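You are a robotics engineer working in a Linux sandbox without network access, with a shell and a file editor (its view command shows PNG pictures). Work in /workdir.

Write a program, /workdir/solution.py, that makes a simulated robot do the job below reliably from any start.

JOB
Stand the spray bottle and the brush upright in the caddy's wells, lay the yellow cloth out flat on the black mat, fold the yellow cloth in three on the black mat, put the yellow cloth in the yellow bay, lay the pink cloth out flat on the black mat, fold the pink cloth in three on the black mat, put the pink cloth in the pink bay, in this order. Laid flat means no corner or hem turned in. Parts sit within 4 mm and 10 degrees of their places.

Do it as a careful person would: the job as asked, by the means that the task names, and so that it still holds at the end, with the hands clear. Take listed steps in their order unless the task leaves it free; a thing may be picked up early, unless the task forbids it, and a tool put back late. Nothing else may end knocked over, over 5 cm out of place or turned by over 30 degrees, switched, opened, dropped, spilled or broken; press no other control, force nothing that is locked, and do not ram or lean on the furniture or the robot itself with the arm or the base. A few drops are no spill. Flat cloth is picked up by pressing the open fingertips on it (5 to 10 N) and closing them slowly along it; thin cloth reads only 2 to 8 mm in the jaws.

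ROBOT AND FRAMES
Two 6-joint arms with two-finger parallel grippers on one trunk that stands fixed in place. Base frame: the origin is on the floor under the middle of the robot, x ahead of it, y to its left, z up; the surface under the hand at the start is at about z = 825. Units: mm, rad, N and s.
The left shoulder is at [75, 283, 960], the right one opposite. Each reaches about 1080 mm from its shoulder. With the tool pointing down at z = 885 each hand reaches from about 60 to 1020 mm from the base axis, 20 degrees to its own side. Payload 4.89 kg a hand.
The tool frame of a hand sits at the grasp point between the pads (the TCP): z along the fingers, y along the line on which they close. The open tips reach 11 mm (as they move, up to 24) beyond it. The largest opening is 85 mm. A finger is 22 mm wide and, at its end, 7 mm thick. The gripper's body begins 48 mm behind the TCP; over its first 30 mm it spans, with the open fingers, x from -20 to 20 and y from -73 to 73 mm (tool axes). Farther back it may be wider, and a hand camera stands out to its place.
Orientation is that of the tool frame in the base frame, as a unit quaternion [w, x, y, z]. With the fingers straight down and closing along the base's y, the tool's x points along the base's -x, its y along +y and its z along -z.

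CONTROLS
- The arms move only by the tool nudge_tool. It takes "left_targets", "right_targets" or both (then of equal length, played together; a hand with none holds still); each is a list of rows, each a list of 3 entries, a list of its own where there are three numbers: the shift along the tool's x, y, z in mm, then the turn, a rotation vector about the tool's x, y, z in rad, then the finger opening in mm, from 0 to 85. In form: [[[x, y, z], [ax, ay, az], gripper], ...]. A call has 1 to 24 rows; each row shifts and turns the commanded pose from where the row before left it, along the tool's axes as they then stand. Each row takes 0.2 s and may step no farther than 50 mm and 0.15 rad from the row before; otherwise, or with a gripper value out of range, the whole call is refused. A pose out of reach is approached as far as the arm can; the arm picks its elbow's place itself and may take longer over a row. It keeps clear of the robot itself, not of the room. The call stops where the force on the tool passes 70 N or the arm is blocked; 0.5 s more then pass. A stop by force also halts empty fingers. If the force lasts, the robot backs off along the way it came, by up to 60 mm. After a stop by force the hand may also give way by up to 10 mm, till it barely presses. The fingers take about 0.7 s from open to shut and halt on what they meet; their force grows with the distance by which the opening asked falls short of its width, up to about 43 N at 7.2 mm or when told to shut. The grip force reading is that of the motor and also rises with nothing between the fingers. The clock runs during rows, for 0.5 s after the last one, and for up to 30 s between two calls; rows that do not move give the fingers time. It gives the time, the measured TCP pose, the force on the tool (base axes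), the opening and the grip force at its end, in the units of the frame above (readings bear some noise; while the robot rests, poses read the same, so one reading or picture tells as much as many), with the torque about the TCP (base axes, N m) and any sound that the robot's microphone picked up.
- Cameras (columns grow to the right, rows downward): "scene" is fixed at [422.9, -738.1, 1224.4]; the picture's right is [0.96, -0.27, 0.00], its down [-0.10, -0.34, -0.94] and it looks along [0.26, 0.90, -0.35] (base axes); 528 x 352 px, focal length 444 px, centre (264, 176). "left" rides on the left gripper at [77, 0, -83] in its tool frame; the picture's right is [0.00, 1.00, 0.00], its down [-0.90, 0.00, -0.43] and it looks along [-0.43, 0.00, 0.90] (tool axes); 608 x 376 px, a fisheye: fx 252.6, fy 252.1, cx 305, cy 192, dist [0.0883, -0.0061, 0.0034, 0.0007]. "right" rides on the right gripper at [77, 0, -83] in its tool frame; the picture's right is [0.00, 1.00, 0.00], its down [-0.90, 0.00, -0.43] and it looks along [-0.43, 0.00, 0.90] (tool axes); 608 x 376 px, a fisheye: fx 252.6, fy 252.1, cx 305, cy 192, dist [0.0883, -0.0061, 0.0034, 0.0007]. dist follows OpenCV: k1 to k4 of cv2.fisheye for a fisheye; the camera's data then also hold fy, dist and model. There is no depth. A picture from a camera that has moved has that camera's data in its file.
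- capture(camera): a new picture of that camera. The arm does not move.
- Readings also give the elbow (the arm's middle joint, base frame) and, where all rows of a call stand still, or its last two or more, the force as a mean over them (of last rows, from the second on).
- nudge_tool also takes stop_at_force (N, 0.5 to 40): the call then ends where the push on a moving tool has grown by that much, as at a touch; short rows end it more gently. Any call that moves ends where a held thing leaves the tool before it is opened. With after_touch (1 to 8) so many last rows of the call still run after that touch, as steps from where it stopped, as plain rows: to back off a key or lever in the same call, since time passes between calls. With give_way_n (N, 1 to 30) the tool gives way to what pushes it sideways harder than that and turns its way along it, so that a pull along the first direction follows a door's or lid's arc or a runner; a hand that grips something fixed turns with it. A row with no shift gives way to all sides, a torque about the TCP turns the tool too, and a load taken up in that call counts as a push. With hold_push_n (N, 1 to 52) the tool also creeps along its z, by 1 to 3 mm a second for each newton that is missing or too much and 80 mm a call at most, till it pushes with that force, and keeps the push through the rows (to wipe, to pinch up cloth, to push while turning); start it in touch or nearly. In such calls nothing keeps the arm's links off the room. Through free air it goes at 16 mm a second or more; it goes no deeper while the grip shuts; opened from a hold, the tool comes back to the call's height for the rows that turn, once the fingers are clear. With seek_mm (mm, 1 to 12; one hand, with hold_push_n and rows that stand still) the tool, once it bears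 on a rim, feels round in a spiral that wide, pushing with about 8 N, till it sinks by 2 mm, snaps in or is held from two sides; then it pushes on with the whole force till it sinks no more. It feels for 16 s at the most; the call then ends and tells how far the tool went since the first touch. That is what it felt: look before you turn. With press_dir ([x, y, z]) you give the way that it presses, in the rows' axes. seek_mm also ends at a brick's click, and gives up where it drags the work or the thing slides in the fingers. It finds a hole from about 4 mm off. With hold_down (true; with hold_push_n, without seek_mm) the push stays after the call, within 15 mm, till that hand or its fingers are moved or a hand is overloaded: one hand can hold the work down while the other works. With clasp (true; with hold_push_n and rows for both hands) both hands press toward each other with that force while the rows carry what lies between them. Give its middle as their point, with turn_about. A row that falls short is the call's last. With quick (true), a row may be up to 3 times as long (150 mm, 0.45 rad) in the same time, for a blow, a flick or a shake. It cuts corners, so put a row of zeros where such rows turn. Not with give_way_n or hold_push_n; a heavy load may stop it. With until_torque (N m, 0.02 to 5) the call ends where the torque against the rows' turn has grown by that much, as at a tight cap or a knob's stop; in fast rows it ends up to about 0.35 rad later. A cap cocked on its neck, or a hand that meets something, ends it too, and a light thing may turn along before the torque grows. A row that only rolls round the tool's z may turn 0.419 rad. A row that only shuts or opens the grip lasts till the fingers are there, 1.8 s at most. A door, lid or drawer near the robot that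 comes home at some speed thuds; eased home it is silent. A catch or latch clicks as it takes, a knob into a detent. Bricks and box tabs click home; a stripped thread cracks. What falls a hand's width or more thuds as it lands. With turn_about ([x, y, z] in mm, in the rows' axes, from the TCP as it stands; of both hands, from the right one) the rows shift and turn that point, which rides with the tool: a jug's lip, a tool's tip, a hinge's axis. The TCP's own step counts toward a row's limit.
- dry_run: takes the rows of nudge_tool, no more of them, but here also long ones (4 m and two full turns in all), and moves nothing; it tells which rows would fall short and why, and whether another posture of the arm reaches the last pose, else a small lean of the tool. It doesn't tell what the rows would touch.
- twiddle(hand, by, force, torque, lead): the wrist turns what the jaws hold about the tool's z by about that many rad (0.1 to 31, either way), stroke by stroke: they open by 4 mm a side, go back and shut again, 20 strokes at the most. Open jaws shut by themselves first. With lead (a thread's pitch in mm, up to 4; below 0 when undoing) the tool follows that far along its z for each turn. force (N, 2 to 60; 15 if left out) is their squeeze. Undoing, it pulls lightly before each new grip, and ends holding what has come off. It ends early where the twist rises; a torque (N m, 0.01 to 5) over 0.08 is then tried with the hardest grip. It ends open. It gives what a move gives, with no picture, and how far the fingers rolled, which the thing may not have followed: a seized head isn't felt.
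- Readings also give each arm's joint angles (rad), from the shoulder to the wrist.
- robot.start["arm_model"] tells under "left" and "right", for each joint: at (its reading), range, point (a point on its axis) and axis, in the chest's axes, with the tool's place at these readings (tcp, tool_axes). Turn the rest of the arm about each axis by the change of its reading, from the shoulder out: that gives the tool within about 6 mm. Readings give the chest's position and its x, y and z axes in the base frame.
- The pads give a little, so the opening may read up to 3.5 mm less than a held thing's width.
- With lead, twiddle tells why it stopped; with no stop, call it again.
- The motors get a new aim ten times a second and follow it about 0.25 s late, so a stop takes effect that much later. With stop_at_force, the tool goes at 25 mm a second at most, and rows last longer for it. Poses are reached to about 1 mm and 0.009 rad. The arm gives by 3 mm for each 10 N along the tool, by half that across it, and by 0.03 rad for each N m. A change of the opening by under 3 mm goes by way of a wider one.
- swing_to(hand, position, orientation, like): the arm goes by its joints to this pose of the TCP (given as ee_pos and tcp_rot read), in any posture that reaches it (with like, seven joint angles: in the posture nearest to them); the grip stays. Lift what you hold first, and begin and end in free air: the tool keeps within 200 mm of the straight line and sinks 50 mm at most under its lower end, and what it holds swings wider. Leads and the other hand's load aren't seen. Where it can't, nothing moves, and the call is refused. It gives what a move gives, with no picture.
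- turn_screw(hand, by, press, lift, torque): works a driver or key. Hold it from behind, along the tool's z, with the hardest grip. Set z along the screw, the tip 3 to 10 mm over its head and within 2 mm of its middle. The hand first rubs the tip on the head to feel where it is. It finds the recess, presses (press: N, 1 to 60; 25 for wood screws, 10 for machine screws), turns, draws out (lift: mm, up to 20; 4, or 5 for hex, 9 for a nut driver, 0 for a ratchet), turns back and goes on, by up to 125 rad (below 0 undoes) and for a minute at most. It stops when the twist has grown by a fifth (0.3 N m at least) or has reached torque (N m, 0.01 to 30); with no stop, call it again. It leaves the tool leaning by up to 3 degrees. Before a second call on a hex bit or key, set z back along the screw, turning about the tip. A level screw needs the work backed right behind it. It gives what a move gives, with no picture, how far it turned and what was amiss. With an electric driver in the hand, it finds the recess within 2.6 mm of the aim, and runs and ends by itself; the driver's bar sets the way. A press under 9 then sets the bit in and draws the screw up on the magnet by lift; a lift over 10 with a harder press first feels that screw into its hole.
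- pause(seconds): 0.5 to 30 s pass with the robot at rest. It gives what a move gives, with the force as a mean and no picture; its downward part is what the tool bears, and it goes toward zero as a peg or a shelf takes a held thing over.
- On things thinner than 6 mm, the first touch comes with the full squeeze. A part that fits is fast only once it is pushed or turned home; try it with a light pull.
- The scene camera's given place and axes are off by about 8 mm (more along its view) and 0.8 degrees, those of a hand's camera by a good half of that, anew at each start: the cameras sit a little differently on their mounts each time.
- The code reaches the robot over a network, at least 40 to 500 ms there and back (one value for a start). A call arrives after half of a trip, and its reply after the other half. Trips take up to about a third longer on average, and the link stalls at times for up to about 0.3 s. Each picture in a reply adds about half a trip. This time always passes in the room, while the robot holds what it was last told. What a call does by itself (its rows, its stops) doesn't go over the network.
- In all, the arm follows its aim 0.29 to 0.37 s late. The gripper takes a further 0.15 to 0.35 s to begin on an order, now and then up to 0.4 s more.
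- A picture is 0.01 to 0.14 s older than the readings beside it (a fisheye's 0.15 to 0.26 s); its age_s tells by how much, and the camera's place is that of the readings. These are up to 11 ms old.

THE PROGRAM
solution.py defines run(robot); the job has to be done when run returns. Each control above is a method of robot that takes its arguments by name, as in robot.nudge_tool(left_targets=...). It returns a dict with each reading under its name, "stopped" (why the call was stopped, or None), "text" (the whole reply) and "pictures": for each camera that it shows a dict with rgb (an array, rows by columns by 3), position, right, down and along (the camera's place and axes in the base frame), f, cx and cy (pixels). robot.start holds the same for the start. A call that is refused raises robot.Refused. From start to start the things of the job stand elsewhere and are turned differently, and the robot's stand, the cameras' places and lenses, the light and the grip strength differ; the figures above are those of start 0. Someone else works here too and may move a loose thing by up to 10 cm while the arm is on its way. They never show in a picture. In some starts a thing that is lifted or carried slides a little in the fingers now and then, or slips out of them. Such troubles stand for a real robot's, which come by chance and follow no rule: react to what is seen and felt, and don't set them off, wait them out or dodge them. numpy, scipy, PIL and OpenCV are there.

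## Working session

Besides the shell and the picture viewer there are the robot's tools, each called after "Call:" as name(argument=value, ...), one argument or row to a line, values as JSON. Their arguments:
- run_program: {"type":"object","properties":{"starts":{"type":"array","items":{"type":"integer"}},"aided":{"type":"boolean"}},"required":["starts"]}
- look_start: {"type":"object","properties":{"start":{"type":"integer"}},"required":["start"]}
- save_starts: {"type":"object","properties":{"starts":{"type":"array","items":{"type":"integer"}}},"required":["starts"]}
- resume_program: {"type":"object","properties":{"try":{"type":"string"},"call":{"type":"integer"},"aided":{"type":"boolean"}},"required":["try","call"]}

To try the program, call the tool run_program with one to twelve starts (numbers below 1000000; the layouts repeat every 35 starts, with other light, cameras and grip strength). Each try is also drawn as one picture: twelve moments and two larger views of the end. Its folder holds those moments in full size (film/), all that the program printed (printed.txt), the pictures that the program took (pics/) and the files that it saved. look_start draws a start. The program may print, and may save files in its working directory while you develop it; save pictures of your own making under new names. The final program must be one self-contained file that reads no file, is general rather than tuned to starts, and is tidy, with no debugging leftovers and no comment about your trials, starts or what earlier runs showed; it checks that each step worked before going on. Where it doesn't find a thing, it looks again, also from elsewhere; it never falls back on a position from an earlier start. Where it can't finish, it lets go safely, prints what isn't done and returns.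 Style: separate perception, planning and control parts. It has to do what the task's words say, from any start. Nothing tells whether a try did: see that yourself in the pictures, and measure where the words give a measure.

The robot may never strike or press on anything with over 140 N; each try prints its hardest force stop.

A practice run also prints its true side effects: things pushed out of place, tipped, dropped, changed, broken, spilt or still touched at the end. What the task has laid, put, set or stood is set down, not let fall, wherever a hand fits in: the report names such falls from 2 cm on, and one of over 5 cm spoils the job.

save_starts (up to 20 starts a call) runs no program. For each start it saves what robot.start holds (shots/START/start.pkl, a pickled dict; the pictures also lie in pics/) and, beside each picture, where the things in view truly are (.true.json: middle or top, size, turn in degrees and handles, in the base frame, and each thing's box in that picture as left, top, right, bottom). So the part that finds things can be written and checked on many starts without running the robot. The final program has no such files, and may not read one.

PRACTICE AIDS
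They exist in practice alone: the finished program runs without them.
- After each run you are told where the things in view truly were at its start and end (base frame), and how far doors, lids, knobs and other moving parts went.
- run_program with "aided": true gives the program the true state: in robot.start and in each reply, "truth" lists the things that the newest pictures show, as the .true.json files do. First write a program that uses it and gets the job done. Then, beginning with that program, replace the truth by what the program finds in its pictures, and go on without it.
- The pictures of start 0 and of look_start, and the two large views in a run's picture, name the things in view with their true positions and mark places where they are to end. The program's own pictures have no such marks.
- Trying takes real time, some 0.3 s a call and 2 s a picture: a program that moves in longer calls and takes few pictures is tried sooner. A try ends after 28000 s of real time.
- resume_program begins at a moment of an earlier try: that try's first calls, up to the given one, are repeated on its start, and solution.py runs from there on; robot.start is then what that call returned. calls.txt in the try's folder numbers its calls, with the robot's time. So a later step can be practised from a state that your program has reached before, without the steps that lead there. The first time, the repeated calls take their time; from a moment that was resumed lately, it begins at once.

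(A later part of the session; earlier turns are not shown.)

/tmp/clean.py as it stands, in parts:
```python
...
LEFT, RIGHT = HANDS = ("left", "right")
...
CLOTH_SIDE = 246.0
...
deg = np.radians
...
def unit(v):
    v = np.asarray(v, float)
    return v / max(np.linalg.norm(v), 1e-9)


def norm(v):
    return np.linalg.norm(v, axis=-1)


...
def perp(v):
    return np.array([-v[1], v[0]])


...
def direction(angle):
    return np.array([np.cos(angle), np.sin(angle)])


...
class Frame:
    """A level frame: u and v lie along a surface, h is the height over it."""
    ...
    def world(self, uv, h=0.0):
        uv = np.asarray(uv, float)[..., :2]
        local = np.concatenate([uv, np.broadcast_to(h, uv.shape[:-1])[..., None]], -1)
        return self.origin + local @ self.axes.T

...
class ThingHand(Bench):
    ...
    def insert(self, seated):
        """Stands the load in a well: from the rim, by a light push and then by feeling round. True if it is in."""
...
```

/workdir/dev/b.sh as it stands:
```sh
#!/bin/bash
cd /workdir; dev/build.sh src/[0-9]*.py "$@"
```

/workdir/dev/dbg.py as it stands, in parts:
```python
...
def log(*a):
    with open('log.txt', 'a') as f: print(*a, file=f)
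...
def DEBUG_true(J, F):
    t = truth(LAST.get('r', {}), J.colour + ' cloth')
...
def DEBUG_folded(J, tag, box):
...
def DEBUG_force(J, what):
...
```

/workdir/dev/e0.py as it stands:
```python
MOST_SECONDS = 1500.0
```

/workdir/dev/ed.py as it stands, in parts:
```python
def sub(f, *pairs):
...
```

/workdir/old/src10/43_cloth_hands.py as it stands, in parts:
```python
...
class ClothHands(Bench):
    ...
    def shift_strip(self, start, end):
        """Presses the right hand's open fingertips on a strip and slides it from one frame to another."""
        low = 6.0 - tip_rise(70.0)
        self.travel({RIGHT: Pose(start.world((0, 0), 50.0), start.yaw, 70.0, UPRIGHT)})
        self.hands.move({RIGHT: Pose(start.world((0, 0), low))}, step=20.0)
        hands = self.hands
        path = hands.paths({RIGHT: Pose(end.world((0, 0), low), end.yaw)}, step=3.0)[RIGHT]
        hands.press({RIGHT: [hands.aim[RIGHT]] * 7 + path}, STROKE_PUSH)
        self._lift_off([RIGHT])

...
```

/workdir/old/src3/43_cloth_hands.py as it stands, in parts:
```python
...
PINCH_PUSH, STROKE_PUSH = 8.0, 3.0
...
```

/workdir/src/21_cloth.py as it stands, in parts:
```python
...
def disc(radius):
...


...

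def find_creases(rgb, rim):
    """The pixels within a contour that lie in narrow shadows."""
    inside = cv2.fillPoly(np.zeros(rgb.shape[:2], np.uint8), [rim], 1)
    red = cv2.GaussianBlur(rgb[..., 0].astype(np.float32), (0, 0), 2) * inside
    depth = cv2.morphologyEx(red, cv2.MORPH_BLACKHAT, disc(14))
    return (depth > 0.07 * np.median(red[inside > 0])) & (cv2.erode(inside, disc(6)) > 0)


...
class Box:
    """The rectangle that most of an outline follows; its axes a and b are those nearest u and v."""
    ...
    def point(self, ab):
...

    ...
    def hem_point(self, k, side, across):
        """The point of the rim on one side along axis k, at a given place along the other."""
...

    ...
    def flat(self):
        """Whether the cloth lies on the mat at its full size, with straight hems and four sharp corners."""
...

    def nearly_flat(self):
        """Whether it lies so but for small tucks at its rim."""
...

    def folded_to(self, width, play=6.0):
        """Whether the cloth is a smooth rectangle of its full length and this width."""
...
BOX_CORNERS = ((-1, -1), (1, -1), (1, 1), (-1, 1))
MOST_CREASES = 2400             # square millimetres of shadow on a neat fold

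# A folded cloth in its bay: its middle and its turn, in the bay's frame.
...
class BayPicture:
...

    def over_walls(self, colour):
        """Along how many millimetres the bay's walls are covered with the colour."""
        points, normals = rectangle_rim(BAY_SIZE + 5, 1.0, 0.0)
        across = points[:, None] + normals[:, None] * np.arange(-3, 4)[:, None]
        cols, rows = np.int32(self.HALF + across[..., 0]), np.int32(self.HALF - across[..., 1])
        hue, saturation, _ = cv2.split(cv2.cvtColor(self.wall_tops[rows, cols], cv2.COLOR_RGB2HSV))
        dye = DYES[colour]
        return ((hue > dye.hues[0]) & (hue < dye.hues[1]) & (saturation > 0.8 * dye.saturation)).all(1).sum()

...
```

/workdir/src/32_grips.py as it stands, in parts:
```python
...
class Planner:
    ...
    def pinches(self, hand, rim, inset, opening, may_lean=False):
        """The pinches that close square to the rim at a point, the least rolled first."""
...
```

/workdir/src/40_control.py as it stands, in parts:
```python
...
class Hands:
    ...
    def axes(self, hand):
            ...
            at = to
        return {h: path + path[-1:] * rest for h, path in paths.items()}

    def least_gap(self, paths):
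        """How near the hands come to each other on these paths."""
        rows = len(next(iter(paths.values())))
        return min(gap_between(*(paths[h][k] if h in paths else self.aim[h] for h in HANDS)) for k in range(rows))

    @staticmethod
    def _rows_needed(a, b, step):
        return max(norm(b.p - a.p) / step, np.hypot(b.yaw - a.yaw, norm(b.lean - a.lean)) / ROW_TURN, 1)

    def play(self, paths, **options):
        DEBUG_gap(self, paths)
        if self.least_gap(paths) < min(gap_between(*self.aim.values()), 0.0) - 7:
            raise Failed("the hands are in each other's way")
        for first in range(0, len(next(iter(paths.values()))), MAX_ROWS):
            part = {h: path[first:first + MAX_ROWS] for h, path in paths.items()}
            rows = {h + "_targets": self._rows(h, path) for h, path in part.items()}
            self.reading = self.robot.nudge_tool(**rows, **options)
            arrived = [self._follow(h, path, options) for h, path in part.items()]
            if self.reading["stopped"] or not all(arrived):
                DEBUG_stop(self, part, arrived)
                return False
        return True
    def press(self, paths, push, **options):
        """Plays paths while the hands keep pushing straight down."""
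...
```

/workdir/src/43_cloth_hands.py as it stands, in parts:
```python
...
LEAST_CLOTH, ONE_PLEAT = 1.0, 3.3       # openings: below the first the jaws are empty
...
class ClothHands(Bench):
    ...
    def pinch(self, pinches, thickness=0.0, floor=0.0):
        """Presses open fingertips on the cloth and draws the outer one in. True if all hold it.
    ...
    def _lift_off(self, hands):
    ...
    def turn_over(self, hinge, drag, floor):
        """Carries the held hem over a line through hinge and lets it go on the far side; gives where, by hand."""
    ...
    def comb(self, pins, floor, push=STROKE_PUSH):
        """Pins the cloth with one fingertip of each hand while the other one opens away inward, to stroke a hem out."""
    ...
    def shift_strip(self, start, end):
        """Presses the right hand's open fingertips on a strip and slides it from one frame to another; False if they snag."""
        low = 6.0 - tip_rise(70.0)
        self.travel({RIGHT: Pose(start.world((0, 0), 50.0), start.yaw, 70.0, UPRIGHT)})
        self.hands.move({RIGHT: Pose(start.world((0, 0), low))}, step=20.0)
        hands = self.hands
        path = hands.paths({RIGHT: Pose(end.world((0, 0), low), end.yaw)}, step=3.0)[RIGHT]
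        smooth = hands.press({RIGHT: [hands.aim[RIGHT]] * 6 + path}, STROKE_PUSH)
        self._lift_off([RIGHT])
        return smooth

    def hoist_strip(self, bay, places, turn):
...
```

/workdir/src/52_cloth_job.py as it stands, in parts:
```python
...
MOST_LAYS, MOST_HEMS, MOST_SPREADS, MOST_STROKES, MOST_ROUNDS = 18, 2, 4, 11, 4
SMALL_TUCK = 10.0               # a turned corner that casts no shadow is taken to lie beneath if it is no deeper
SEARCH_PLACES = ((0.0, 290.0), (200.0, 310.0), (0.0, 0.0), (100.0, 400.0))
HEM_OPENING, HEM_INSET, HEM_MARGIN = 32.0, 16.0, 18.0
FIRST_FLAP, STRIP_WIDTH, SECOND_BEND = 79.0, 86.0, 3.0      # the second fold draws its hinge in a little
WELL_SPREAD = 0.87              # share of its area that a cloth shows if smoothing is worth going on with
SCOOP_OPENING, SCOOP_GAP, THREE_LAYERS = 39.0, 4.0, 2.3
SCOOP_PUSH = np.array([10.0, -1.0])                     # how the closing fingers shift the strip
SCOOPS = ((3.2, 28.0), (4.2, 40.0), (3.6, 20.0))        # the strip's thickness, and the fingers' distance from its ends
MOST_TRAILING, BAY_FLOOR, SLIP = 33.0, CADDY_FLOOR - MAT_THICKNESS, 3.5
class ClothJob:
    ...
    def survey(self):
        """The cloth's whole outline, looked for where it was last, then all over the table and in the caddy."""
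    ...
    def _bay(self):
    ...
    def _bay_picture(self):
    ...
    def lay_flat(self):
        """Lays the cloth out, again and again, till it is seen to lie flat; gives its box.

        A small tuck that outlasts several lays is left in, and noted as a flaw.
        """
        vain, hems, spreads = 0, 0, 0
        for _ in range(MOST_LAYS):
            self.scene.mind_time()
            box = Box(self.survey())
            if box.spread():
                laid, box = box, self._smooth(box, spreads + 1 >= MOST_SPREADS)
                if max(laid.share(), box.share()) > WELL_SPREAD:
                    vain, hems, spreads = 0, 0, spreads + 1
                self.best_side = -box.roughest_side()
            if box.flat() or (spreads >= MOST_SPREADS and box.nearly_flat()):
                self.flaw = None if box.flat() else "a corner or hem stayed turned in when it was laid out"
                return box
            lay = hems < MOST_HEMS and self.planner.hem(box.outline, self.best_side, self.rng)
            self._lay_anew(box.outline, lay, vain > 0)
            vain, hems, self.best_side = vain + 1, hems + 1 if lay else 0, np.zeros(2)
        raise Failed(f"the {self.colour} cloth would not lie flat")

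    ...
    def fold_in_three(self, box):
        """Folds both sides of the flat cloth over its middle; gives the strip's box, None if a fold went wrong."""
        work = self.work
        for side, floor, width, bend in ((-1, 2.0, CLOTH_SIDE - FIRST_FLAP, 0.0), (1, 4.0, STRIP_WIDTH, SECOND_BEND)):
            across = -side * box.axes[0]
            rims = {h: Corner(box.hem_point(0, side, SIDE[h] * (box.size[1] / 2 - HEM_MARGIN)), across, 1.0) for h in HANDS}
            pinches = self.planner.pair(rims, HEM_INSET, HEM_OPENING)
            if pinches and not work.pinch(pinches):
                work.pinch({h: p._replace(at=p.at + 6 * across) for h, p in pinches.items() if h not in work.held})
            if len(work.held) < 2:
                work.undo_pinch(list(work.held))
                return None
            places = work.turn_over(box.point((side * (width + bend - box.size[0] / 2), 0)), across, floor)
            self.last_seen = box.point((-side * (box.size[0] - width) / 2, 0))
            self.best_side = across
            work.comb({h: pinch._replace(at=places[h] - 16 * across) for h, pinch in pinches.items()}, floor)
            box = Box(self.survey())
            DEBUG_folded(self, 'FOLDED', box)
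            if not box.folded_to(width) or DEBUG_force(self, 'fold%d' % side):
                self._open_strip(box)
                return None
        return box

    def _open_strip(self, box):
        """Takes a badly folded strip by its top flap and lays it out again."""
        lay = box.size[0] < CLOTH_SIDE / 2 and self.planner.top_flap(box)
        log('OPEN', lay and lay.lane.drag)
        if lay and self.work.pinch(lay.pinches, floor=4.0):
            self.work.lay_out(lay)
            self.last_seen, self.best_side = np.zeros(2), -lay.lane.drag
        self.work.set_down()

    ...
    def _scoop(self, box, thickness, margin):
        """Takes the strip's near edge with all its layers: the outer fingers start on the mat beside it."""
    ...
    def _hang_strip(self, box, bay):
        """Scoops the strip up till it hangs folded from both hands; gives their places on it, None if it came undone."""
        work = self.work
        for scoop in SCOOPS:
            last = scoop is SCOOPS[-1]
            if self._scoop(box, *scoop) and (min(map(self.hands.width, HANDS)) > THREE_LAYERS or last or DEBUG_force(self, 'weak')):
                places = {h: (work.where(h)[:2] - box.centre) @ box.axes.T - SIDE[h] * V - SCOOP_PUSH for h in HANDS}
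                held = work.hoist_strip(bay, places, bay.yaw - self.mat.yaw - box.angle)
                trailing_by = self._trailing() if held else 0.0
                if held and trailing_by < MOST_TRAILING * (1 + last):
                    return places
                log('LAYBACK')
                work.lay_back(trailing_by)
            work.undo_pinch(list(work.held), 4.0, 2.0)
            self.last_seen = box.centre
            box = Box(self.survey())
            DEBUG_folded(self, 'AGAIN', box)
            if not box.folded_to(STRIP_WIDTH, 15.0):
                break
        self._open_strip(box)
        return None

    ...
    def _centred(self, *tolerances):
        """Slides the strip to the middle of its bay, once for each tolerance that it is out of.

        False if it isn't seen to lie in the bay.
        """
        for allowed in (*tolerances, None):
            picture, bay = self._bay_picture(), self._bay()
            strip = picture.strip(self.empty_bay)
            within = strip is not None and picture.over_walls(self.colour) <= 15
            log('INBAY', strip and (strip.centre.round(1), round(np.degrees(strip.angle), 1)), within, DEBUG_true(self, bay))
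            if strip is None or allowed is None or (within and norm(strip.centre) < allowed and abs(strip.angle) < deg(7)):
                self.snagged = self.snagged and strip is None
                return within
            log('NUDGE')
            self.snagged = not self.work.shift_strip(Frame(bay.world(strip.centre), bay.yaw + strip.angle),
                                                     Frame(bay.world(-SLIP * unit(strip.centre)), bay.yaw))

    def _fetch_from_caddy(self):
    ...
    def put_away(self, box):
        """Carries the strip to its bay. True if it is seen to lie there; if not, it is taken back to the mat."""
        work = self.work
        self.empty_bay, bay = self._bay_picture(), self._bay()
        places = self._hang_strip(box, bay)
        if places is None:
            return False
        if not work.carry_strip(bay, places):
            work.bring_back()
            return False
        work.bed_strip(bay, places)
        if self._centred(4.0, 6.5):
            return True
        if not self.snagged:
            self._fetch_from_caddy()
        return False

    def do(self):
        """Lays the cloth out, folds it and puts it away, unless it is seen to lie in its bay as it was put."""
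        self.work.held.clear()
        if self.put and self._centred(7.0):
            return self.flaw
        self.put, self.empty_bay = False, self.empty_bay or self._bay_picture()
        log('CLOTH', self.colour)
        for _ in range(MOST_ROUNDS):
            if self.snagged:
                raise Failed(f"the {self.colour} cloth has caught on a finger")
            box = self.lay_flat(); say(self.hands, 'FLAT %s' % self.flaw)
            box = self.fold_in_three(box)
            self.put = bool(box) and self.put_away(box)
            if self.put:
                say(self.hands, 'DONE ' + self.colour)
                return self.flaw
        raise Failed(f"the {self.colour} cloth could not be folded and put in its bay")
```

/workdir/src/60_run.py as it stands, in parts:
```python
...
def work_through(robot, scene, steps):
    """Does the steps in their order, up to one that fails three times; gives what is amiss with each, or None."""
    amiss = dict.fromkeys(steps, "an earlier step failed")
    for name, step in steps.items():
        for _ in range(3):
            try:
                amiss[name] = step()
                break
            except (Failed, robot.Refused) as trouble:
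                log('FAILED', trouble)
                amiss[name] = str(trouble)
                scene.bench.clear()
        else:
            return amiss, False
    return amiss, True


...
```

```bash
cd /workdir && cp -r src old/src13 && grep -n "FLAP_LIP\|CORNER_LIP" src/*.py | head -5; cat > /tmp/e.py <<'E'
import sys; sys.path.insert(0,'dev')
from ed import *
J='src/52_cloth_job.py'
sub(J,'''SMALL_TUCK = 10.0               # a turned corner that casts no shadow is taken to lie beneath if it is no deeper
''','''SMALL_TUCK = 10.0               # a turned corner that casts no shadow is taken to lie beneath if it is no deeper
CURLED_TIP = 8.0                # a corner that lacks no more than this is not worth more than two lays
''',
'''FIRST_FLAP, STRIP_WIDTH, SECOND_BEND = 79.0, 86.0, 3.0      # the second fold draws its hinge in a little
''','''STRIP_WIDTH = 86.0
# Of each fold: its side along u, the height of what it lands on, and the width that it leaves.
FOLDS = ((-1, 2.0, 168.0), (1, 4.0, STRIP_WIDTH))
FIRST_FLAP, OVER_HALF = 75.0, 5.0       # where the hinges are aimed: from the hem, and beyond the middle
PIN_BEHIND, PIN_FROM_HINGE = 16.0, 24.0
''',
'np.array([10.0, -1.0])  ','np.array([11.0, -2.3])  ',
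'''            if box.flat() or (spreads >= MOST_SPREADS and box.nearly_flat()):
''','''            enough = 2 if max(map(box.missing, BOX_CORNERS)) < CURLED_TIP else MOST_SPREADS
            if box.flat() or (spreads >= enough and box.nearly_flat()):
''',
'''        for side, floor, width, bend in ((-1, 2.0, CLOTH_SIDE - FIRST_FLAP, 0.0), (1, 4.0, STRIP_WIDTH, SECOND_BEND)):
''','''        for side, floor, width in FOLDS:
''',
'''            places = work.turn_over(box.point((side * (width + bend - box.size[0] / 2), 0)), across, floor)
            self.last_seen = box.point((-side * (box.size[0] - width) / 2, 0))
            self.best_side = across
            work.comb({h: pinch._replace(at=places[h] - 16 * across) for h, pinch in pinches.items()}, floor)
            box = Box(self.survey())
            DEBUG_folded(self, 'FOLDED', box)
''','''            hinge = FIRST_FLAP - box.size[0] / 2 if side < 0 else max(OVER_HALF, STRIP_WIDTH - box.size[0] / 2)
            places = work.turn_over(box.point((hinge, 0)), across, floor)
            self.last_seen, self.best_side = box.point((-side * (box.size[0] - width) / 2, 0)), across
            box = Box(self.survey())
            DEBUG_folded(self, 'PLAIN', box)
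            if abs(box.size[0] - width) < 30:
                work.comb({h: pinch._replace(at=self._pin(box, side, places[h])) for h, pinch in pinches.items()}, floor)
                box = Box(self.survey())
            DEBUG_folded(self, 'FOLDED', box)
''',
'''    def _open_strip(self, box):
''','''    @staticmethod
    def _pin(box, side, place):
        """Where to pin a flap that was let go at a place: a little behind that, but well clear of its hinge."""
        across, hinge = -side * box.axes[0], box.hem_point(0, side, (place - box.centre) @ box.axes[1])
        log('   pin', round((place - hinge) @ across))
        return hinge + max((place - hinge) @ across - PIN_BEHIND, PIN_FROM_HINGE) * across

    def _open_strip(self, box):
''',
'''                if held and trailing_by < MOST_TRAILING * (1 + last):''','''                if held and trailing_by < MOST_TRAILING:''',
'''            last = scoop is SCOOPS[-1]
            if self._scoop(box, *scoop) and (min(map(self.hands.width, HANDS)) > THREE_LAYERS or last or DEBUG_force(self, 'weak')):
''','''            least = LEAST_CLOTH if scoop is SCOOPS[-1] else THREE_LAYERS
            if self._scoop(box, *scoop) and min(map(self.hands.width, HANDS)) > least:
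''',
'box.folded_to(STRIP_WIDTH, 15.0)','box.folded_to(STRIP_WIDTH, 9.0)',
'''        False if it isn't seen to lie in the bay.
        """
        for allowed in (*tolerances, None):
            picture, bay = self._bay_picture(), self._bay()
            strip = picture.strip(self.empty_bay)
            within = strip is not None and picture.over_walls(self.colour) <= 15
            log('INBAY', strip and (strip.centre.round(1), round(np.degrees(strip.angle), 1)), within, DEBUG_true(self, bay))
            if strip is None or allowed is None or (within and norm(strip.centre) < allowed and abs(strip.angle) < deg(7)):
                self.snagged = self.snagged and strip is None
                return within
            log('NUDGE')
            self.snagged = not self.work.shift_strip(Frame(bay.world(strip.centre), bay.yaw + strip.angle),
                                                     Frame(bay.world(-SLIP * unit(strip.centre)), bay.yaw))
''','''        False if it isn't seen to lie in the bay, neatly folded.
        """
        for nudges, allowed in enumerate((*tolerances, None)):
            picture, bay = self._bay_picture(), self._bay()
            strip = picture.strip(self.empty_bay)
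            log('INBAY', strip and (strip.centre.round(1), round(np.degrees(strip.angle), 1), picture.over_walls(self.colour), picture.creases_on(strip)), DEBUG_true(self, bay))
            if strip is None or picture.creases_on(strip) > MOST_BAY_CREASES:
                self.snagged = strip is None and nudges > 0
                return False
            within = picture.over_walls(self.colour) <= 15
            if allowed is None or (within and norm(strip.centre) < allowed and abs(strip.angle) < deg(8)):
                return within
            log('NUDGE')
            self.work.shift_strip(Frame(bay.world(strip.centre), bay.yaw + strip.angle),
                                  Frame(bay.world(-SLIP * unit(strip.centre)), bay.yaw))
''',
'self._centred(4.0, 6.5)','self._centred(4.0, 10.0)','self._centred(7.0)','self._centred()')
C='src/21_cloth.py'
sub(C,'''def find_creases(rgb, rim):
    """The pixels within a contour that lie in narrow shadows."""
    inside = cv2.fillPoly(np.zeros(rgb.shape[:2], np.uint8), [rim], 1)
    red = cv2.GaussianBlur(rgb[..., 0].astype(np.float32), (0, 0), 2) * inside
    depth = cv2.morphologyEx(red, cv2.MORPH_BLACKHAT, disc(14))
    return (depth > 0.07 * np.median(red[inside > 0])) & (cv2.erode(inside, disc(6)) > 0)
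''','''def narrow_shadows(red, zone, radius):
    """The pixels of a zone that lie in shadows narrower than a disc."""
    return (cv2.morphologyEx(red, cv2.MORPH_BLACKHAT, disc(radius)) > 0.07 * np.median(red[zone])) & zone


def find_creases(rgb, rim):
    """The pixels within a contour that lie in narrow shadows."""
    inside = cv2.fillPoly(np.zeros(rgb.shape[:2], np.uint8), [rim], 1)
    red = cv2.GaussianBlur(rgb[..., 0].astype(np.float32), (0, 0), 2) * inside
    return narrow_shadows(red, inside > 0, 14) & (cv2.erode(inside, disc(6)) > 0)
''',
'''MOST_CREASES = 2400             # square millimetres of shadow on a neat fold
''','''MOST_CREASES, MOST_BAY_CREASES = 2400, 330      # square millimetres of shadow on a neat fold
''',
'''    def over_walls(self, colour):''','''    def creases_on(self, strip):
        """How many square millimetres of shadow lie on the strip's far half, which is smooth if the folds have held."""
        a, b = np.moveaxis((self.grid - strip.centre) @ np.array([direction(strip.angle), perp(direction(strip.angle))]).T, -1, 0)
        red = cv2.GaussianBlur(self.rgb[..., 0].astype(np.float32), (0, 0), 1)
        return narrow_shadows(red, (a > 0) & (a < 28) & (np.abs(b) < 110), 7).sum()

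    def over_walls(self, colour):''')
sub('src/43_cloth_hands.py','''slides it from one frame to another; False if they snag."""''','''slides it from one frame to another."""''',
'''        smooth = hands.press({RIGHT: [hands.aim[RIGHT]] * 6 + path}, STROKE_PUSH)
        self._lift_off([RIGHT])
        return smooth
''','''        hands.press({RIGHT: [hands.aim[RIGHT]] * 6 + path}, STROKE_PUSH)
        self._lift_off([RIGHT])
''')
sub('src/60_run.py','up to one that fails three times','up to one that fails five times','range(3)','range(5)')
E
python3 /tmp/e.py; cat dev/ed.py; sed -n 1,58p src/32_grips.py
```

```text
src/32_grips.py:7:CORNER_OPENING, CORNER_LIP, CORNER_MARGIN, FLAP_LIP = 34.0, 7.0, 17.0, 18.0
src/32_grips.py:39:    return (CORNER_LIP + CORNER_OPENING) * pinch.inward + CORNER_MARGIN * aside
src/32_grips.py:74:                        self.pinches(hand, rim, CORNER_LIP + CORNER_OPENING / 2, CORNER_OPENING, may_lean)]
src/32_grips.py:120:                             for pinch in self.pinches(hand, rim, FLAP_LIP + CORNER_OPENING / 2, CORNER_OPENING)]
def sub(f, *pairs):
    s=open(f).read()
    for a,b in zip(pairs[::2],pairs[1::2]):
        assert a in s, (f,a)
        s=s.replace(a,b)
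    open(f,'w').write(s)
def cut(f,a,b,new):
    s=open(f).read(); i=s.index(a); j=s.index(b,i) if b else len(s); open(f,'w').write(s[:i]+new+s[j:])


# ----------------------------------------------------------------------------
# Planning: where and how to pinch cloth (places and directions in the mat's frame)
# ----------------------------------------------------------------------------

CORNER_OPENING, CORNER_LIP, CORNER_MARGIN, FLAP_LIP = 34.0, 7.0, 17.0, 18.0
SURE = 0.58                     # trust from which a tip counts as a cut corner
NEXT_CORNER = 215.0             # from the jaws, a hem's other end is nearer than this, the opposite corner farther
LEAST_GAP, LEAST_ROOM = 8.0, 6.0

# A pinch: its middle, the way from the outer finger to the inner one, the hand's yaw and lean,
# the opening that it starts with, the trust that it takes a corner, and that corner's bisector.
Pinch = namedtuple("Pinch", "at inward yaw lean opening trust bisector")

# A lane to lay cloth in: the way it is drawn, the left hand's side, the hands' way (pairs of distance along
# the lane and height), where the held corners end (middle between them, and half their distance), and its merit.
Lane = namedtuple("Lane", "drag left way middle half merit")
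OVER_EDGE = ((TABLE_EDGE - 40, 265.0), (TABLE_EDGE - 40, 130.0), (TABLE_EDGE + 15, 70.0))
FROM_ABOVE = np.array([(0.0, 270.0), (30.0, 225.0), (100.0, 175.0), (175.0, 115.0)])
HALF = CLOTH_SIDE / 2
AWAY_LANES = (Lane(V, -U, OVER_EDGE, (HALF + 12) * V, HALF, 30.0), Lane(U, V, OVER_EDGE, (HALF + 12) * U, HALF, 30.0))
BACK_LANES = (Lane(-V, -U, FROM_ABOVE - (205, 0), -(HALF + 8) * V, HALF, 10.0),
              Lane(-U, V, FROM_ABOVE - (145, 0), -(HALF + 8) * U, HALF, 0.0))
DIAGONAL_LANE = Lane(-U, V, 0.85 * FROM_ABOVE - (135, 0), np.array([-100.0, 30.0]), np.sqrt(2) * HALF, 0.0)

# How to lay cloth held at two corners: the lane and, for each hand, its pinch, its turn on the way and where it ends.
Lay = namedtuple("Lay", "lane pinches turns ends merit")


def pair_merit(a, b, distance):
    """How likely two tips with these trusts are to be the ends of one hem."""
    return a * b * np.interp(distance, [150, 190, 262, 290], [0, 1, 1, 0])


def from_tip(pinch):
    """The way from a corner's tip to the shut jaws, with the cloth laid flat."""
    aside = np.sqrt(2) * pinch.bisector - pinch.inward
    return (CORNER_LIP + CORNER_OPENING) * pinch.inward + CORNER_MARGIN * aside


class Planner:
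    """Chooses poses on the mat that the arms reach and that keep clear of things and of each other."""

    def __init__(self, mat, obstacles):
        self.mat, self.obstacles = mat, obstacles

    def pose(self, pinch, h=0.0):
        """The pose with a pinch's open fingertips h over the mat."""
        rise = 11 * np.sin(norm(pinch.lean)) - tip_rise(pinch.opening)
        return Pose(self.mat.world(pinch.at, h + rise), pinch.yaw, pinch.opening, pinch.lean)

    def pinches(self, hand, rim, inset, opening, may_lean=False):
        """The pinches that close square to the rim at a point, the least rolled first."""
        at = rim.at + inset * rim.inward
        above = self.mat.world(at, 60.0)
        across = self.mat.along(perp(rim.inward))[:2]
        lean = lean_to_reach(hand, above, across * np.sign(across @ outward(hand, above)))
```

```bash
cd /workdir && cat > /tmp/e.py <<'E'
import sys; sys.path.insert(0,'dev')
from ed import *
J='src/52_cloth_job.py'
sub(J,'''FIRST_FLAP, OVER_HALF = 75.0, 5.0       # where the hinges are aimed: from the hem, and beyond the middle
''','''FIRST_FLAP, SECOND_HINGE = 75.0, (86.0, 93.0)           # where the hinges are aimed, from the near edge
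''',
'''            hinge = FIRST_FLAP - box.size[0] / 2 if side < 0 else max(OVER_HALF, STRIP_WIDTH - box.size[0] / 2)
            places = work.turn_over(box.point((hinge, 0)), across, floor)
''','''            hinge = FIRST_FLAP if side < 0 else np.clip(box.size[0] / 2 + 5, *SECOND_HINGE)
            places = work.turn_over(box.point((hinge - box.size[0] / 2, 0)), across, floor)
''')
E
python3 /tmp/e.py; echo "MOST_SECONDS = 1080.0" > dev/e0.py; dev/b.sh dev/{dbg,e0}.py; (python3 dev/fake.py 3 0 2>&1 | tail -3) & (python3 dev/fake.py 7 0 2>&1 | tail -3); wait; grep -E "PLAIN|FOLDED|pin |INBAY|NUDGE|DONE|FAILED|END|!!" /tmp/f3/log.txt | cut -c1-150 | head -40
```

```text
Both things stand in their wells and both cloths lie folded in their bays.
['7', '0'] calls 273 t 577 [array([ -60., -144.,    0.]), array([  59.7, -144.1,    0. ])] []
Both things stand in their wells and both cloths lie folded in their bays.
['3', '0'] calls 274 t 578 [array([ -59.3, -143.9,    0. ]), array([  59.9, -143.7,    0. ])] []
PLAIN [41.3 -0.1] [164. 245.] 0.0 0.6 False 
   pin 30
   pin 30
FOLDED [41.3 -0.1] [164. 245.] 0.0 0.7 False 
PLAIN [0.3 0.6] [ 84. 246.] 0.0 2.0 True 
   pin 35
   pin 35
FOLDED [ 0.3 -0.2] [ 84. 244.] -0.1 1.0 True 
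INBAY (array([0., 0.]), np.float64(0.0), np.int64(0), np.int64(0)) 
DONE yellow t 330.9999999999998 wall 19
PLAIN [41.3 -0.1] [164. 245.] 0.0 0.8 False 
   pin 30
   pin 31
FOLDED [41.3 -0.1] [164. 245.] 0.0 0.7 False 
PLAIN [ 0.3 -0.1] [ 84. 245.] 0.0 1.0 True 
   pin 35
   pin 35
FOLDED [0.3 0.5] [ 84. 246.] -0.0 1.1 True 
INBAY (array([0., 0.]), np.float64(0.0), np.int64(0), np.int64(0)) 
DONE pink t 566.4999999999991 wall 28
INBAY (array([0., 0.]), np.float64(0.0), np.int64(0), np.int64(0)) 
INBAY (array([0., 0.]), np.float64(0.0), np.int64(0), np.int64(0)) 
END t 577.599999999999 wall 29
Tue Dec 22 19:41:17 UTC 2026
```

Call:
run_program(
  starts=[1227,1228,1229,1230,1231,1232,1233,1234,1235,1236,1237,1238],
)

```text
start 1227: the program ran to its end; ended at 672 s after 321 calls; force stops 0; side effects: none; picture: runs/026_start1227/film.png
truly, at the start (base frame, mm): screen spray bottle middle [639.0, 230.0, 882.0], turned -74.0 degrees; dusting brush middle [819.0, 333.0, 867.0], turned -11.0 degrees; yellow cloth middle [748.0, 250.0, 841.0]; black mat top [541.0, 42.0, 827.0], turned -135.0 degrees; yellow bay top [749.0, -93.0, 829.0], turned -45.0 degrees; pink cloth middle [950.0, 84.0, 843.0]; pink bay top [834.0, -177.0, 829.0], turned -45.0 degrees; folded blue t-shirt middle [572.0, 528.0, 771.0], turned -44.0 degrees; cleaning caddy middle [774.0, -152.0, 841.0], turned -45.0 degrees; folded blue t-shirt middle [567.0, 528.0, 750.0], turned -46.0 degrees
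truly, at the end (base frame, mm): screen spray bottle middle [629.0, -213.0, 886.0], turned -104.0 degrees; dusting brush middle [715.0, -298.0, 871.0], turned -10.0 degrees; yellow cloth middle [745.0, -90.0, 834.0]; black mat top [541.0, 42.0, 827.0], turned -135.0 degrees; yellow bay top [749.0, -93.0, 829.0], turned -45.0 degrees; pink cloth middle [832.0, -170.0, 836.0]; pink bay top [834.0, -178.0, 829.0], turned -45.0 degrees; folded blue t-shirt middle [572.0, 528.0, 771.0], turned -44.0 degrees; folded blue t-shirt middle [567.0, 528.0, 750.0], turned -46.0 degrees
truly, parts that move: screw box lid turns from 0 (shut) to 185 (open) degrees: 125.6 at the start, 125.6 to 125.6 on the way, 125.6 at the end
Both things stand in their wells and both cloths lie folded in their bays.

start 1228: the program ran to its end; ended at 1193 s after 489 calls; force stops 0; side effects: none; picture: runs/026_start1228/film.png
truly, at the start (base frame, mm): screen spray bottle middle [646.0, 227.0, 882.0], turned 84.0 degrees; dusting brush middle [802.0, 297.0, 867.0], turned -33.0 degrees; yellow cloth middle [748.0, 250.0, 841.0]; black mat top [541.0, 42.0, 827.0], turned -135.0 degrees; yellow bay top [749.0, -92.0, 829.0], turned -45.0 degrees; pink cloth middle [914.0, 121.0, 842.0]; pink bay top [834.0, -177.0, 829.0], turned -45.0 degrees; cleaning caddy middle [774.0, -152.0, 841.0], turned -45.0 degrees; folded blue t-shirt middle [572.0, 528.0, 771.0], turned -44.0 degrees; folded blue t-shirt middle [567.0, 528.0, 750.0], turned -46.0 degrees
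truly, at the end (base frame, mm): screen spray bottle middle [628.0, -212.0, 886.0], turned 44.0 degrees; dusting brush middle [713.0, -296.0, 871.0], turned 8.0 degrees; yellow cloth middle [743.0, -90.0, 838.0]; black mat top [541.0, 42.0, 827.0], turned -135.0 degrees; yellow bay top [748.0, -92.0, 829.0], turned -45.0 degrees; pink cloth middle [574.0, -22.0, 836.0]; pink bay top [833.0, -177.0, 829.0], turned -45.0 degrees; folded blue t-shirt middle [572.0, 528.0, 771.0], turned -44.0 degrees; folded blue t-shirt middle [567.0, 528.0, 750.0], turned -46.0 degrees
truly, parts that move: screw box lid turns from 0 (shut) to 185 (open) degrees: 125.6 at the start, 125.6 to 125.6 on the way, 125.6 at the end
Not done: lay out, fold and put away the pink cloth; it has taken too long.

start 1229: the program ran to its end; ended at 1111 s after 463 calls; force stops 0; side effects: none; picture: runs/026_start1229/film.png
truly, at the start (base frame, mm): screen spray bottle middle [579.0, 284.0, 882.0], turned -67.0 degrees; dusting brush middle [690.0, 179.0, 867.0], turned -81.0 degrees; yellow cloth middle [748.0, 250.0, 841.0]; black mat top [541.0, 42.0, 827.0], turned -135.0 degrees; yellow bay top [749.0, -93.0, 829.0], turned -45.0 degrees; pink cloth middle [897.0, 98.0, 841.0]; pink bay top [834.0, -177.0, 829.0], turned -45.0 degrees; cleaning caddy middle [774.0, -152.0, 841.0], turned -45.0 degrees; folded blue t-shirt middle [572.0, 528.0, 771.0], turned -44.0 degrees
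truly, at the end (base frame, mm): screen spray bottle middle [630.0, -213.0, 886.0], turned -68.0 degrees; dusting brush middle [715.0, -297.0, 871.0], turned -61.0 degrees; yellow cloth middle [630.0, 158.0, 836.0]; black mat top [541.0, 42.0, 827.0], turned -135.0 degrees; yellow bay top [749.0, -93.0, 829.0], turned -45.0 degrees; pink cloth middle [897.0, 98.0, 841.0]; pink bay top [834.0, -178.0, 829.0], turned -45.0 degrees; folded blue t-shirt middle [572.0, 528.0, 771.0], turned -44.0 degrees; folded blue t-shirt middle [567.0, 528.0, 750.0], turned -46.0 degrees
truly, parts that move: screw box lid turns from 0 (shut) to 185 (open) degrees: 125.6 at the start, 125.6 to 125.6 on the way, 125.6 at the end
Not done: lay out, fold and put away the yellow cloth; it has taken too long.
Not done: lay out, fold and put away the pink cloth; an earlier step failed.

start 1230: the program ran to its end; ended at 607 s after 296 calls; force stops 0; side effects: none; picture: runs/026_start1230/film.png
truly, at the start (base frame, mm): screen spray bottle middle [716.0, 141.0, 882.0], turned 107.0 degrees; dusting brush middle [675.0, 360.0, 867.0], turned -29.0 degrees; yellow cloth middle [748.0, 250.0, 841.0]; black mat top [541.0, 42.0, 827.0], turned -135.0 degrees; yellow bay top [749.0, -92.0, 829.0], turned -45.0 degrees; pink cloth middle [889.0, 95.0, 842.0]; pink bay top [834.0, -177.0, 829.0], turned -45.0 degrees; cleaning caddy middle [774.0, -152.0, 841.0], turned -45.0 degrees
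truly, at the end (base frame, mm): screen spray bottle middle [630.0, -213.0, 886.0], turned 107.0 degrees; dusting brush middle [715.0, -298.0, 871.0], turned -29.0 degrees; yellow cloth middle [746.0, -90.0, 834.0]; black mat top [541.0, 42.0, 827.0], turned -135.0 degrees; yellow bay top [749.0, -93.0, 829.0], turned -45.0 degrees; pink cloth middle [828.0, -172.0, 836.0]; pink bay top [834.0, -177.0, 829.0], turned -45.0 degrees; folded blue t-shirt middle [572.0, 528.0, 771.0], turned -44.0 degrees; folded blue t-shirt middle [567.0, 528.0, 750.0], turned -46.0 degrees
truly, parts that move: screw box lid turns from 0 (shut) to 185 (open) degrees: 125.6 at the start, 125.6 to 125.6 on the way, 125.6 at the end
Both things stand in their wells and both cloths lie folded in their bays.

start 1231: the program ran to its end; ended at 831 s after 389 calls; force stops 0; side effects: none; picture: runs/026_start1231/film.png
truly, at the start (base frame, mm): screen spray bottle middle [649.0, 225.0, 882.0], turned -46.0 degrees; dusting brush middle [602.0, 289.0, 867.0], turned -69.0 degrees; yellow cloth middle [748.0, 250.0, 841.0]; black mat top [541.0, 42.0, 827.0], turned -135.0 degrees; yellow bay top [749.0, -92.0, 829.0], turned -45.0 degrees; pink cloth middle [923.0, 137.0, 842.0]; pink bay top [834.0, -177.0, 829.0], turned -45.0 degrees; cleaning caddy middle [774.0, -152.0, 841.0], turned -45.0 degrees
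truly, at the end (base frame, mm): screen spray bottle middle [630.0, -213.0, 886.0], turned -96.0 degrees; dusting brush middle [714.0, -297.0, 871.0], turned -69.0 degrees; yellow cloth middle [749.0, -92.0, 835.0]; black mat top [541.0, 42.0, 827.0], turned -135.0 degrees; yellow bay top [749.0, -93.0, 829.0], turned -45.0 degrees; pink cloth middle [831.0, -175.0, 834.0]; pink bay top [834.0, -177.0, 829.0], turned -45.0 degrees; folded blue t-shirt middle [572.0, 528.0, 771.0], turned -44.0 degrees; folded blue t-shirt middle [567.0, 528.0, 750.0], turned -46.0 degrees
truly, parts that move: screw box lid turns from 0 (shut) to 185 (open) degrees: 125.6 at the start, 125.6 to 125.6 on the way, 125.6 at the end
Both things stand in their wells and both cloths lie folded in their bays.

start 1232: the program ran to its end; ended at 538 s after 269 calls; force stops 0; side effects: none; picture: runs/026_start1232/film.png
truly, at the start (base frame, mm): screen spray bottle middle [775.0, 413.0, 882.0], turned -171.0 degrees; dusting brush middle [800.0, 310.0, 867.0], turned -35.0 degrees; yellow cloth middle [748.0, 250.0, 841.0]; black mat top [541.0, 42.0, 827.0], turned -135.0 degrees; yellow bay top [749.0, -93.0, 829.0], turned -45.0 degrees; pink cloth middle [907.0, 97.0, 846.0]; pink bay top [834.0, -177.0, 829.0], turned -45.0 degrees; folded blue t-shirt middle [572.0, 528.0, 771.0], turned -44.0 degrees; orange t-shirt middle [342.0, 894.0, 742.0]; folded blue t-shirt middle [567.0, 528.0, 750.0], turned -46.0 degrees
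truly, at the end (base frame, mm): screen spray bottle middle [630.0, -212.0, 886.0], turned -170.0 degrees; dusting brush middle [715.0, -297.0, 871.0], turned -5.0 degrees; yellow cloth middle [747.0, -90.0, 836.0]; black mat top [541.0, 42.0, 827.0], turned -135.0 degrees; yellow bay top [749.0, -93.0, 829.0], turned -45.0 degrees; pink cloth middle [838.0, -180.0, 835.0]; pink bay top [834.0, -177.0, 829.0], turned -45.0 degrees; folded blue t-shirt middle [572.0, 528.0, 771.0], turned -44.0 degrees; folded blue t-shirt middle [567.0, 528.0, 750.0], turned -46.0 degrees
truly, parts that move: screw box lid turns from 0 (shut) to 185 (open) degrees: 125.6 at the start, 125.6 to 125.6 on the way, 125.6 at the end
Both things stand in their wells and both cloths lie folded in their bays.

start 1233: the program ran to its end; ended at 773 s after 328 calls; force stops 0; side effects: none; picture: runs/026_start1233/film.png
truly, at the start (base frame, mm): screen spray bottle middle [658.0, 239.0, 882.0], turned -46.0 degrees; dusting brush middle [815.0, 319.0, 867.0], turned -63.0 degrees; yellow cloth middle [748.0, 250.0, 841.0]; black mat top [541.0, 42.0, 827.0], turned -135.0 degrees; yellow bay top [749.0, -92.0, 829.0], turned -45.0 degrees; pink cloth middle [952.0, 128.0, 843.0]; pink bay top [834.0, -177.0, 829.0], turned -45.0 degrees; cleaning caddy middle [774.0, -152.0, 841.0], turned -45.0 degrees; folded blue t-shirt middle [572.0, 528.0, 771.0], turned -44.0 degrees; folded blue t-shirt middle [567.0, 528.0, 750.0], turned -46.0 degrees
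truly, at the end (base frame, mm): screen spray bottle middle [630.0, -213.0, 886.0], turned -46.0 degrees; dusting brush middle [715.0, -296.0, 871.0], turned -67.0 degrees; yellow cloth middle [750.0, -94.0, 834.0]; black mat top [541.0, 42.0, 827.0], turned -135.0 degrees; yellow bay top [749.0, -93.0, 829.0], turned -45.0 degrees; pink cloth middle [832.0, -171.0, 834.0]; pink bay top [834.0, -177.0, 829.0], turned -45.0 degrees; folded blue t-shirt middle [572.0, 528.0, 771.0], turned -44.0 degrees; folded blue t-shirt middle [567.0, 528.0, 750.0], turned -46.0 degrees
truly, parts that move: screw box lid turns from 0 (shut) to 185 (open) degrees: 125.6 at the start, 125.6 to 125.6 on the way, 125.6 at the end
Both things stand in their wells and both cloths lie folded in their bays.

start 1234: the program ran to its end; ended at 1090 s after 468 calls; force stops 0; side effects: none; picture: runs/026_start1234/film.png
truly, at the start (base frame, mm): screen spray bottle middle [709.0, 161.0, 882.0], turned 96.0 degrees; dusting brush middle [638.0, 284.0, 867.0], turned -43.0 degrees; yellow cloth middle [748.0, 250.0, 841.0]; black mat top [541.0, 42.0, 827.0], turned -135.0 degrees; yellow bay top [749.0, -92.0, 829.0], turned -45.0 degrees; pink cloth middle [907.0, 78.0, 843.0]; pink bay top [834.0, -177.0, 829.0], turned -45.0 degrees; cleaning caddy middle [774.0, -152.0, 841.0], turned -45.0 degrees; folded blue t-shirt middle [572.0, 528.0, 771.0], turned -44.0 degrees; folded blue t-shirt middle [567.0, 528.0, 750.0], turned -46.0 degrees
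truly, at the end (base frame, mm): screen spray bottle middle [631.0, -215.0, 886.0], turned 156.0 degrees; dusting brush middle [716.0, -298.0, 871.0], turned 50.0 degrees; yellow cloth middle [749.0, -90.0, 834.0]; black mat top [541.0, 42.0, 827.0], turned -135.0 degrees; yellow bay top [749.0, -93.0, 829.0], turned -45.0 degrees; pink cloth middle [834.0, -172.0, 836.0]; pink bay top [835.0, -178.0, 829.0], turned -45.0 degrees; folded blue t-shirt middle [572.0, 528.0, 771.0], turned -44.0 degrees; folded blue t-shirt middle [567.0, 528.0, 750.0], turned -46.0 degrees
truly, parts that move: screw box lid turns from 0 (shut) to 185 (open) degrees: 125.6 at the start, 125.6 to 125.6 on the way, 125.6 at the end
Both things stand in their wells and both cloths lie folded in their bays.

start 1235: the program ran to its end; ended at 761 s after 358 calls; force stops 0; side effects: none; picture: runs/026_start1235/film.png
truly, at the start (base frame, mm): screen spray bottle middle [623.0, 281.0, 882.0], turned 24.0 degrees; dusting brush middle [829.0, 317.0, 867.0], turned -17.0 degrees; yellow cloth middle [748.0, 250.0, 841.0]; black mat top [541.0, 42.0, 827.0], turned -135.0 degrees; yellow bay top [749.0, -92.0, 829.0], turned -45.0 degrees; pink cloth middle [931.0, 79.0, 844.0]; pink bay top [834.0, -177.0, 829.0], turned -45.0 degrees; folded blue t-shirt middle [572.0, 528.0, 771.0], turned -44.0 degrees; cleaning caddy middle [774.0, -152.0, 841.0], turned -45.0 degrees; orange t-shirt middle [342.0, 894.0, 742.0]; folded blue t-shirt middle [567.0, 528.0, 750.0], turned -46.0 degrees
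truly, at the end (base frame, mm): screen spray bottle middle [630.0, -213.0, 886.0], turned 5.0 degrees; dusting brush middle [715.0, -297.0, 871.0], turned -18.0 degrees; yellow cloth middle [746.0, -90.0, 836.0]; black mat top [541.0, 42.0, 827.0], turned -135.0 degrees; yellow bay top [749.0, -93.0, 829.0], turned -45.0 degrees; pink cloth middle [834.0, -178.0, 835.0]; pink bay top [834.0, -177.0, 829.0], turned -45.0 degrees; folded blue t-shirt middle [572.0, 528.0, 771.0], turned -44.0 degrees; folded blue t-shirt middle [567.0, 528.0, 750.0], turned -46.0 degrees
truly, parts that move: screw box lid turns from 0 (shut) to 185 (open) degrees: 125.6 at the start, 125.6 to 125.6 on the way, 125.6 at the end
Both things stand in their wells and both cloths lie folded in their bays.

start 1236: the program ran to its end; ended at 578 s after 268 calls; force stops 0; side effects: none; picture: runs/026_start1236/film.png
truly, at the start (base frame, mm): screen spray bottle middle [637.0, 266.0, 882.0], turned 76.0 degrees; dusting brush middle [776.0, 317.0, 867.0], turned -39.0 degrees; yellow cloth middle [784.0, 215.0, 841.0]; black mat top [576.0, 6.0, 827.0], turned -135.0 degrees; yellow bay top [784.0, -128.0, 829.0], turned -45.0 degrees; pink cloth middle [978.0, 82.0, 842.0]; pink bay top [869.0, -213.0, 829.0], turned -45.0 degrees; orange t-shirt middle [378.0, 858.0, 742.0]; folded blue t-shirt middle [607.0, 492.0, 771.0], turned -44.0 degrees; cleaning caddy middle [810.0, -187.0, 841.0], turned -45.0 degrees
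truly, at the end (base frame, mm): screen spray bottle middle [664.0, -246.0, 886.0], turned 76.0 degrees; dusting brush middle [749.0, -332.0, 871.0], turned -39.0 degrees; yellow cloth middle [786.0, -129.0, 835.0]; black mat top [576.0, 6.0, 827.0], turned -135.0 degrees; yellow bay top [784.0, -128.0, 829.0], turned -45.0 degrees; pink cloth middle [865.0, -211.0, 840.0]; pink bay top [869.0, -213.0, 829.0], turned -45.0 degrees; folded blue t-shirt middle [607.0, 492.0, 771.0], turned -44.0 degrees; folded blue t-shirt middle [603.0, 493.0, 750.0], turned -46.0 degrees
truly, parts that move: screw box lid turns from 0 (shut) to 185 (open) degrees: 125.6 at the start, 125.6 to 125.6 on the way, 125.6 at the end
Both things stand in their wells and both cloths lie folded in their bays.

start 1237: the program ran to its end; ended at 614 s after 286 calls; force stops 0; side effects: none; picture: runs/026_start1237/film.png
truly, at the start (base frame, mm): screen spray bottle middle [668.0, 297.0, 882.0], turned -61.0 degrees; dusting brush middle [678.0, 365.0, 867.0], turned -37.0 degrees; yellow cloth middle [784.0, 285.0, 841.0]; black mat top [576.0, 77.0, 827.0], turned -135.0 degrees; yellow bay top [784.0, -57.0, 829.0], turned -45.0 degrees; pink cloth middle [970.0, 125.0, 843.0]; pink bay top [869.0, -142.0, 829.0], turned -45.0 degrees; folded blue t-shirt middle [607.0, 563.0, 771.0], turned -44.0 degrees; folded blue t-shirt middle [603.0, 564.0, 750.0], turned -46.0 degrees
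truly, at the end (base frame, mm): screen spray bottle middle [665.0, -177.0, 886.0], turned -131.0 degrees; dusting brush middle [750.0, -261.0, 871.0], turned -47.0 degrees; yellow cloth middle [783.0, -53.0, 836.0]; black mat top [576.0, 77.0, 827.0], turned -135.0 degrees; yellow bay top [784.0, -57.0, 829.0], turned -45.0 degrees; pink cloth middle [869.0, -142.0, 839.0]; pink bay top [869.0, -142.0, 829.0], turned -45.0 degrees; folded blue t-shirt middle [607.0, 563.0, 771.0], turned -44.0 degrees; folded blue t-shirt middle [603.0, 564.0, 750.0], turned -46.0 degrees
truly, parts that move: screw box lid turns from 0 (shut) to 185 (open) degrees: 125.6 at the start, 125.6 to 125.6 on the way, 125.6 at the end
Both things stand in their wells and both cloths lie folded in their bays.

start 1238: the program ran to its end; ended at 582 s after 289 calls; force stops 0; side effects: none; picture: runs/026_start1238/film.png
truly, at the start (base frame, mm): screen spray bottle middle [625.0, 274.0, 882.0], turned -68.0 degrees; dusting brush middle [849.0, 312.0, 867.0], turned -11.0 degrees; yellow cloth middle [748.0, 250.0, 841.0]; black mat top [541.0, 42.0, 827.0], turned -135.0 degrees; yellow bay top [749.0, -93.0, 829.0], turned -45.0 degrees; pink cloth middle [930.0, 112.0, 843.0]; pink bay top [834.0, -177.0, 829.0], turned -45.0 degrees; cleaning caddy middle [774.0, -152.0, 841.0], turned -45.0 degrees; folded blue t-shirt middle [572.0, 528.0, 771.0], turned -44.0 degrees; folded blue t-shirt middle [567.0, 528.0, 750.0], turned -46.0 degrees
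truly, at the end (base frame, mm): screen spray bottle middle [630.0, -213.0, 886.0], turned -92.0 degrees; dusting brush middle [714.0, -296.0, 871.0], turned -11.0 degrees; yellow cloth middle [749.0, -89.0, 835.0]; black mat top [541.0, 42.0, 827.0], turned -135.0 degrees; yellow bay top [749.0, -93.0, 829.0], turned -45.0 degrees; pink cloth middle [831.0, -171.0, 834.0]; pink bay top [834.0, -177.0, 829.0], turned -45.0 degrees; folded blue t-shirt middle [572.0, 528.0, 771.0], turned -44.0 degrees; folded blue t-shirt middle [567.0, 528.0, 750.0], turned -46.0 degrees
truly, parts that move: screw box lid turns from 0 (shut) to 185 (open) degrees: 125.6 at the start, 125.6 to 125.6 on the way, 125.6 at the end
Both things stand in their wells and both cloths lie folded in their bays.
```

```bash
cd /workdir; python3 dev/drag.py 026; grep -h "   pin" runs/026_*/log.txt | awk '{printf "%s ", $2}'; echo; cat dev/lg.sh; python3 dev/bayseq.py 026
```

```text
1 23 [-9. -8. -7. -5. -4.] [-9. -8. -6. -5. -4.]
   0261227:21 w 247->169 m16 [-3. -4.] 465.5 ['2.6', '2.4']
   0261227:28 w 248->170 m3 [-8. -9.] 561.3 ['2.6', '2.5']
   0261228:39 w 246->168 m7 [-10.  -3.] 956.7 ['2.6', '2.4']
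   0261231:24 w 248->170 m5 [-7. -8.] 512.6 ['2.6', '3.1']
   0261231:34 w 248->170 m3 [-4. -9.] 723.2 ['3.3', '2.7']
   0261233:25 w 246->166 m14 [-9. -4.] 591.0 ['2.7', '1.7']
   0261234:18 w 247->167 m4 [-9. -9.] 388.1 ['2.8', '2.4']
   0261234:50 w 247->168 m4 [-6. -8.] 984.3 ['2.8', '2.7']
   0261236:12 w 246->169 m3 [-4. -8.] 273.4 ['2.5', '2.2']
   0261236:22 w 248->169 m4 [-10.  -8.] 474.0 ['2.2', '2.2']
   0261237:15 w 247->168 m3 [-8. -9.] 316.8 ['2.4', '2.3']
2 22 [-9. -5. -3. -1.  3.] [-7. -4. -3. -1.  1.]
   0261232:22 w 166->80 m3 [-11.  -1.] 463.2 ['2.9', '2.3']
   0261236:14 w 169->79 m6 [ -2. -10.] 305.4 ['2.4', '2.7']
   0261236:24 w 169->83 m5 [-9. -8.] 505.8 ['2.7', '2.7']
   0261238:25 w 168->93 m3 [-11.   2.] 507.4 ['1.6', '2.4']
31 48 37 47 30 23 39 40 44 37 31 32 27 38 41 34 36 30 41 33 45 43 39 37 43 40 32 40 44 43 35 38 44 44 29 36 33 41 37 31 45 30 35 38 34 33 37 15 35 28 43 39 45 46 34 39 35 41 37 40 41 42 31 34 46 37 31 40 33 43 39 36 42 39 40 40 36 39 34 35 37 39 38 32 38 45 40 38 53 41 
#!/bin/bash
# lg.sh run start... : compact cloth log
r=$1; shift
for s in "$@"; do echo -n "== $s: "; sed -n '/CLOTH/,$p' runs/${r}_start$s/log.txt | grep -v 'caddyfit\|CADDY\| shut\| trailed\| laid\|stripfit\| flipped\| over \| bedded' | sed -E 's/wall [0-9]*//; s/^view ([0-9]+).*/#\1/; s/ t [0-9.]+ ([lr] )/ \1/; s/array|np.float64//g; s/\.([] ,])/\1/g; s/[(),]//g; s/ +/ /g; s/\[ /[/g; s/^SLIDE.*/SL/; s/^ pinched/p/; s/^BOX (\[[^]]*\]) (\[[^]]*\]) [-0-9.]+ (\[[^]]*\]) (\[[^]]*\]) ([0-9.]+) cr ([0-9]+) A 0?/B\3\4 m\5 c\6 /; s/ [lr] w/ /g; s/^ taut ([0-9]+).*/T\1/; s/^(HEM|ONE|DIAG|SECOND) \[\[?[-0-9 ]*\]/\1/' | cut -c1-${W:-70} | tr '\n' ';'; echo; done
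```

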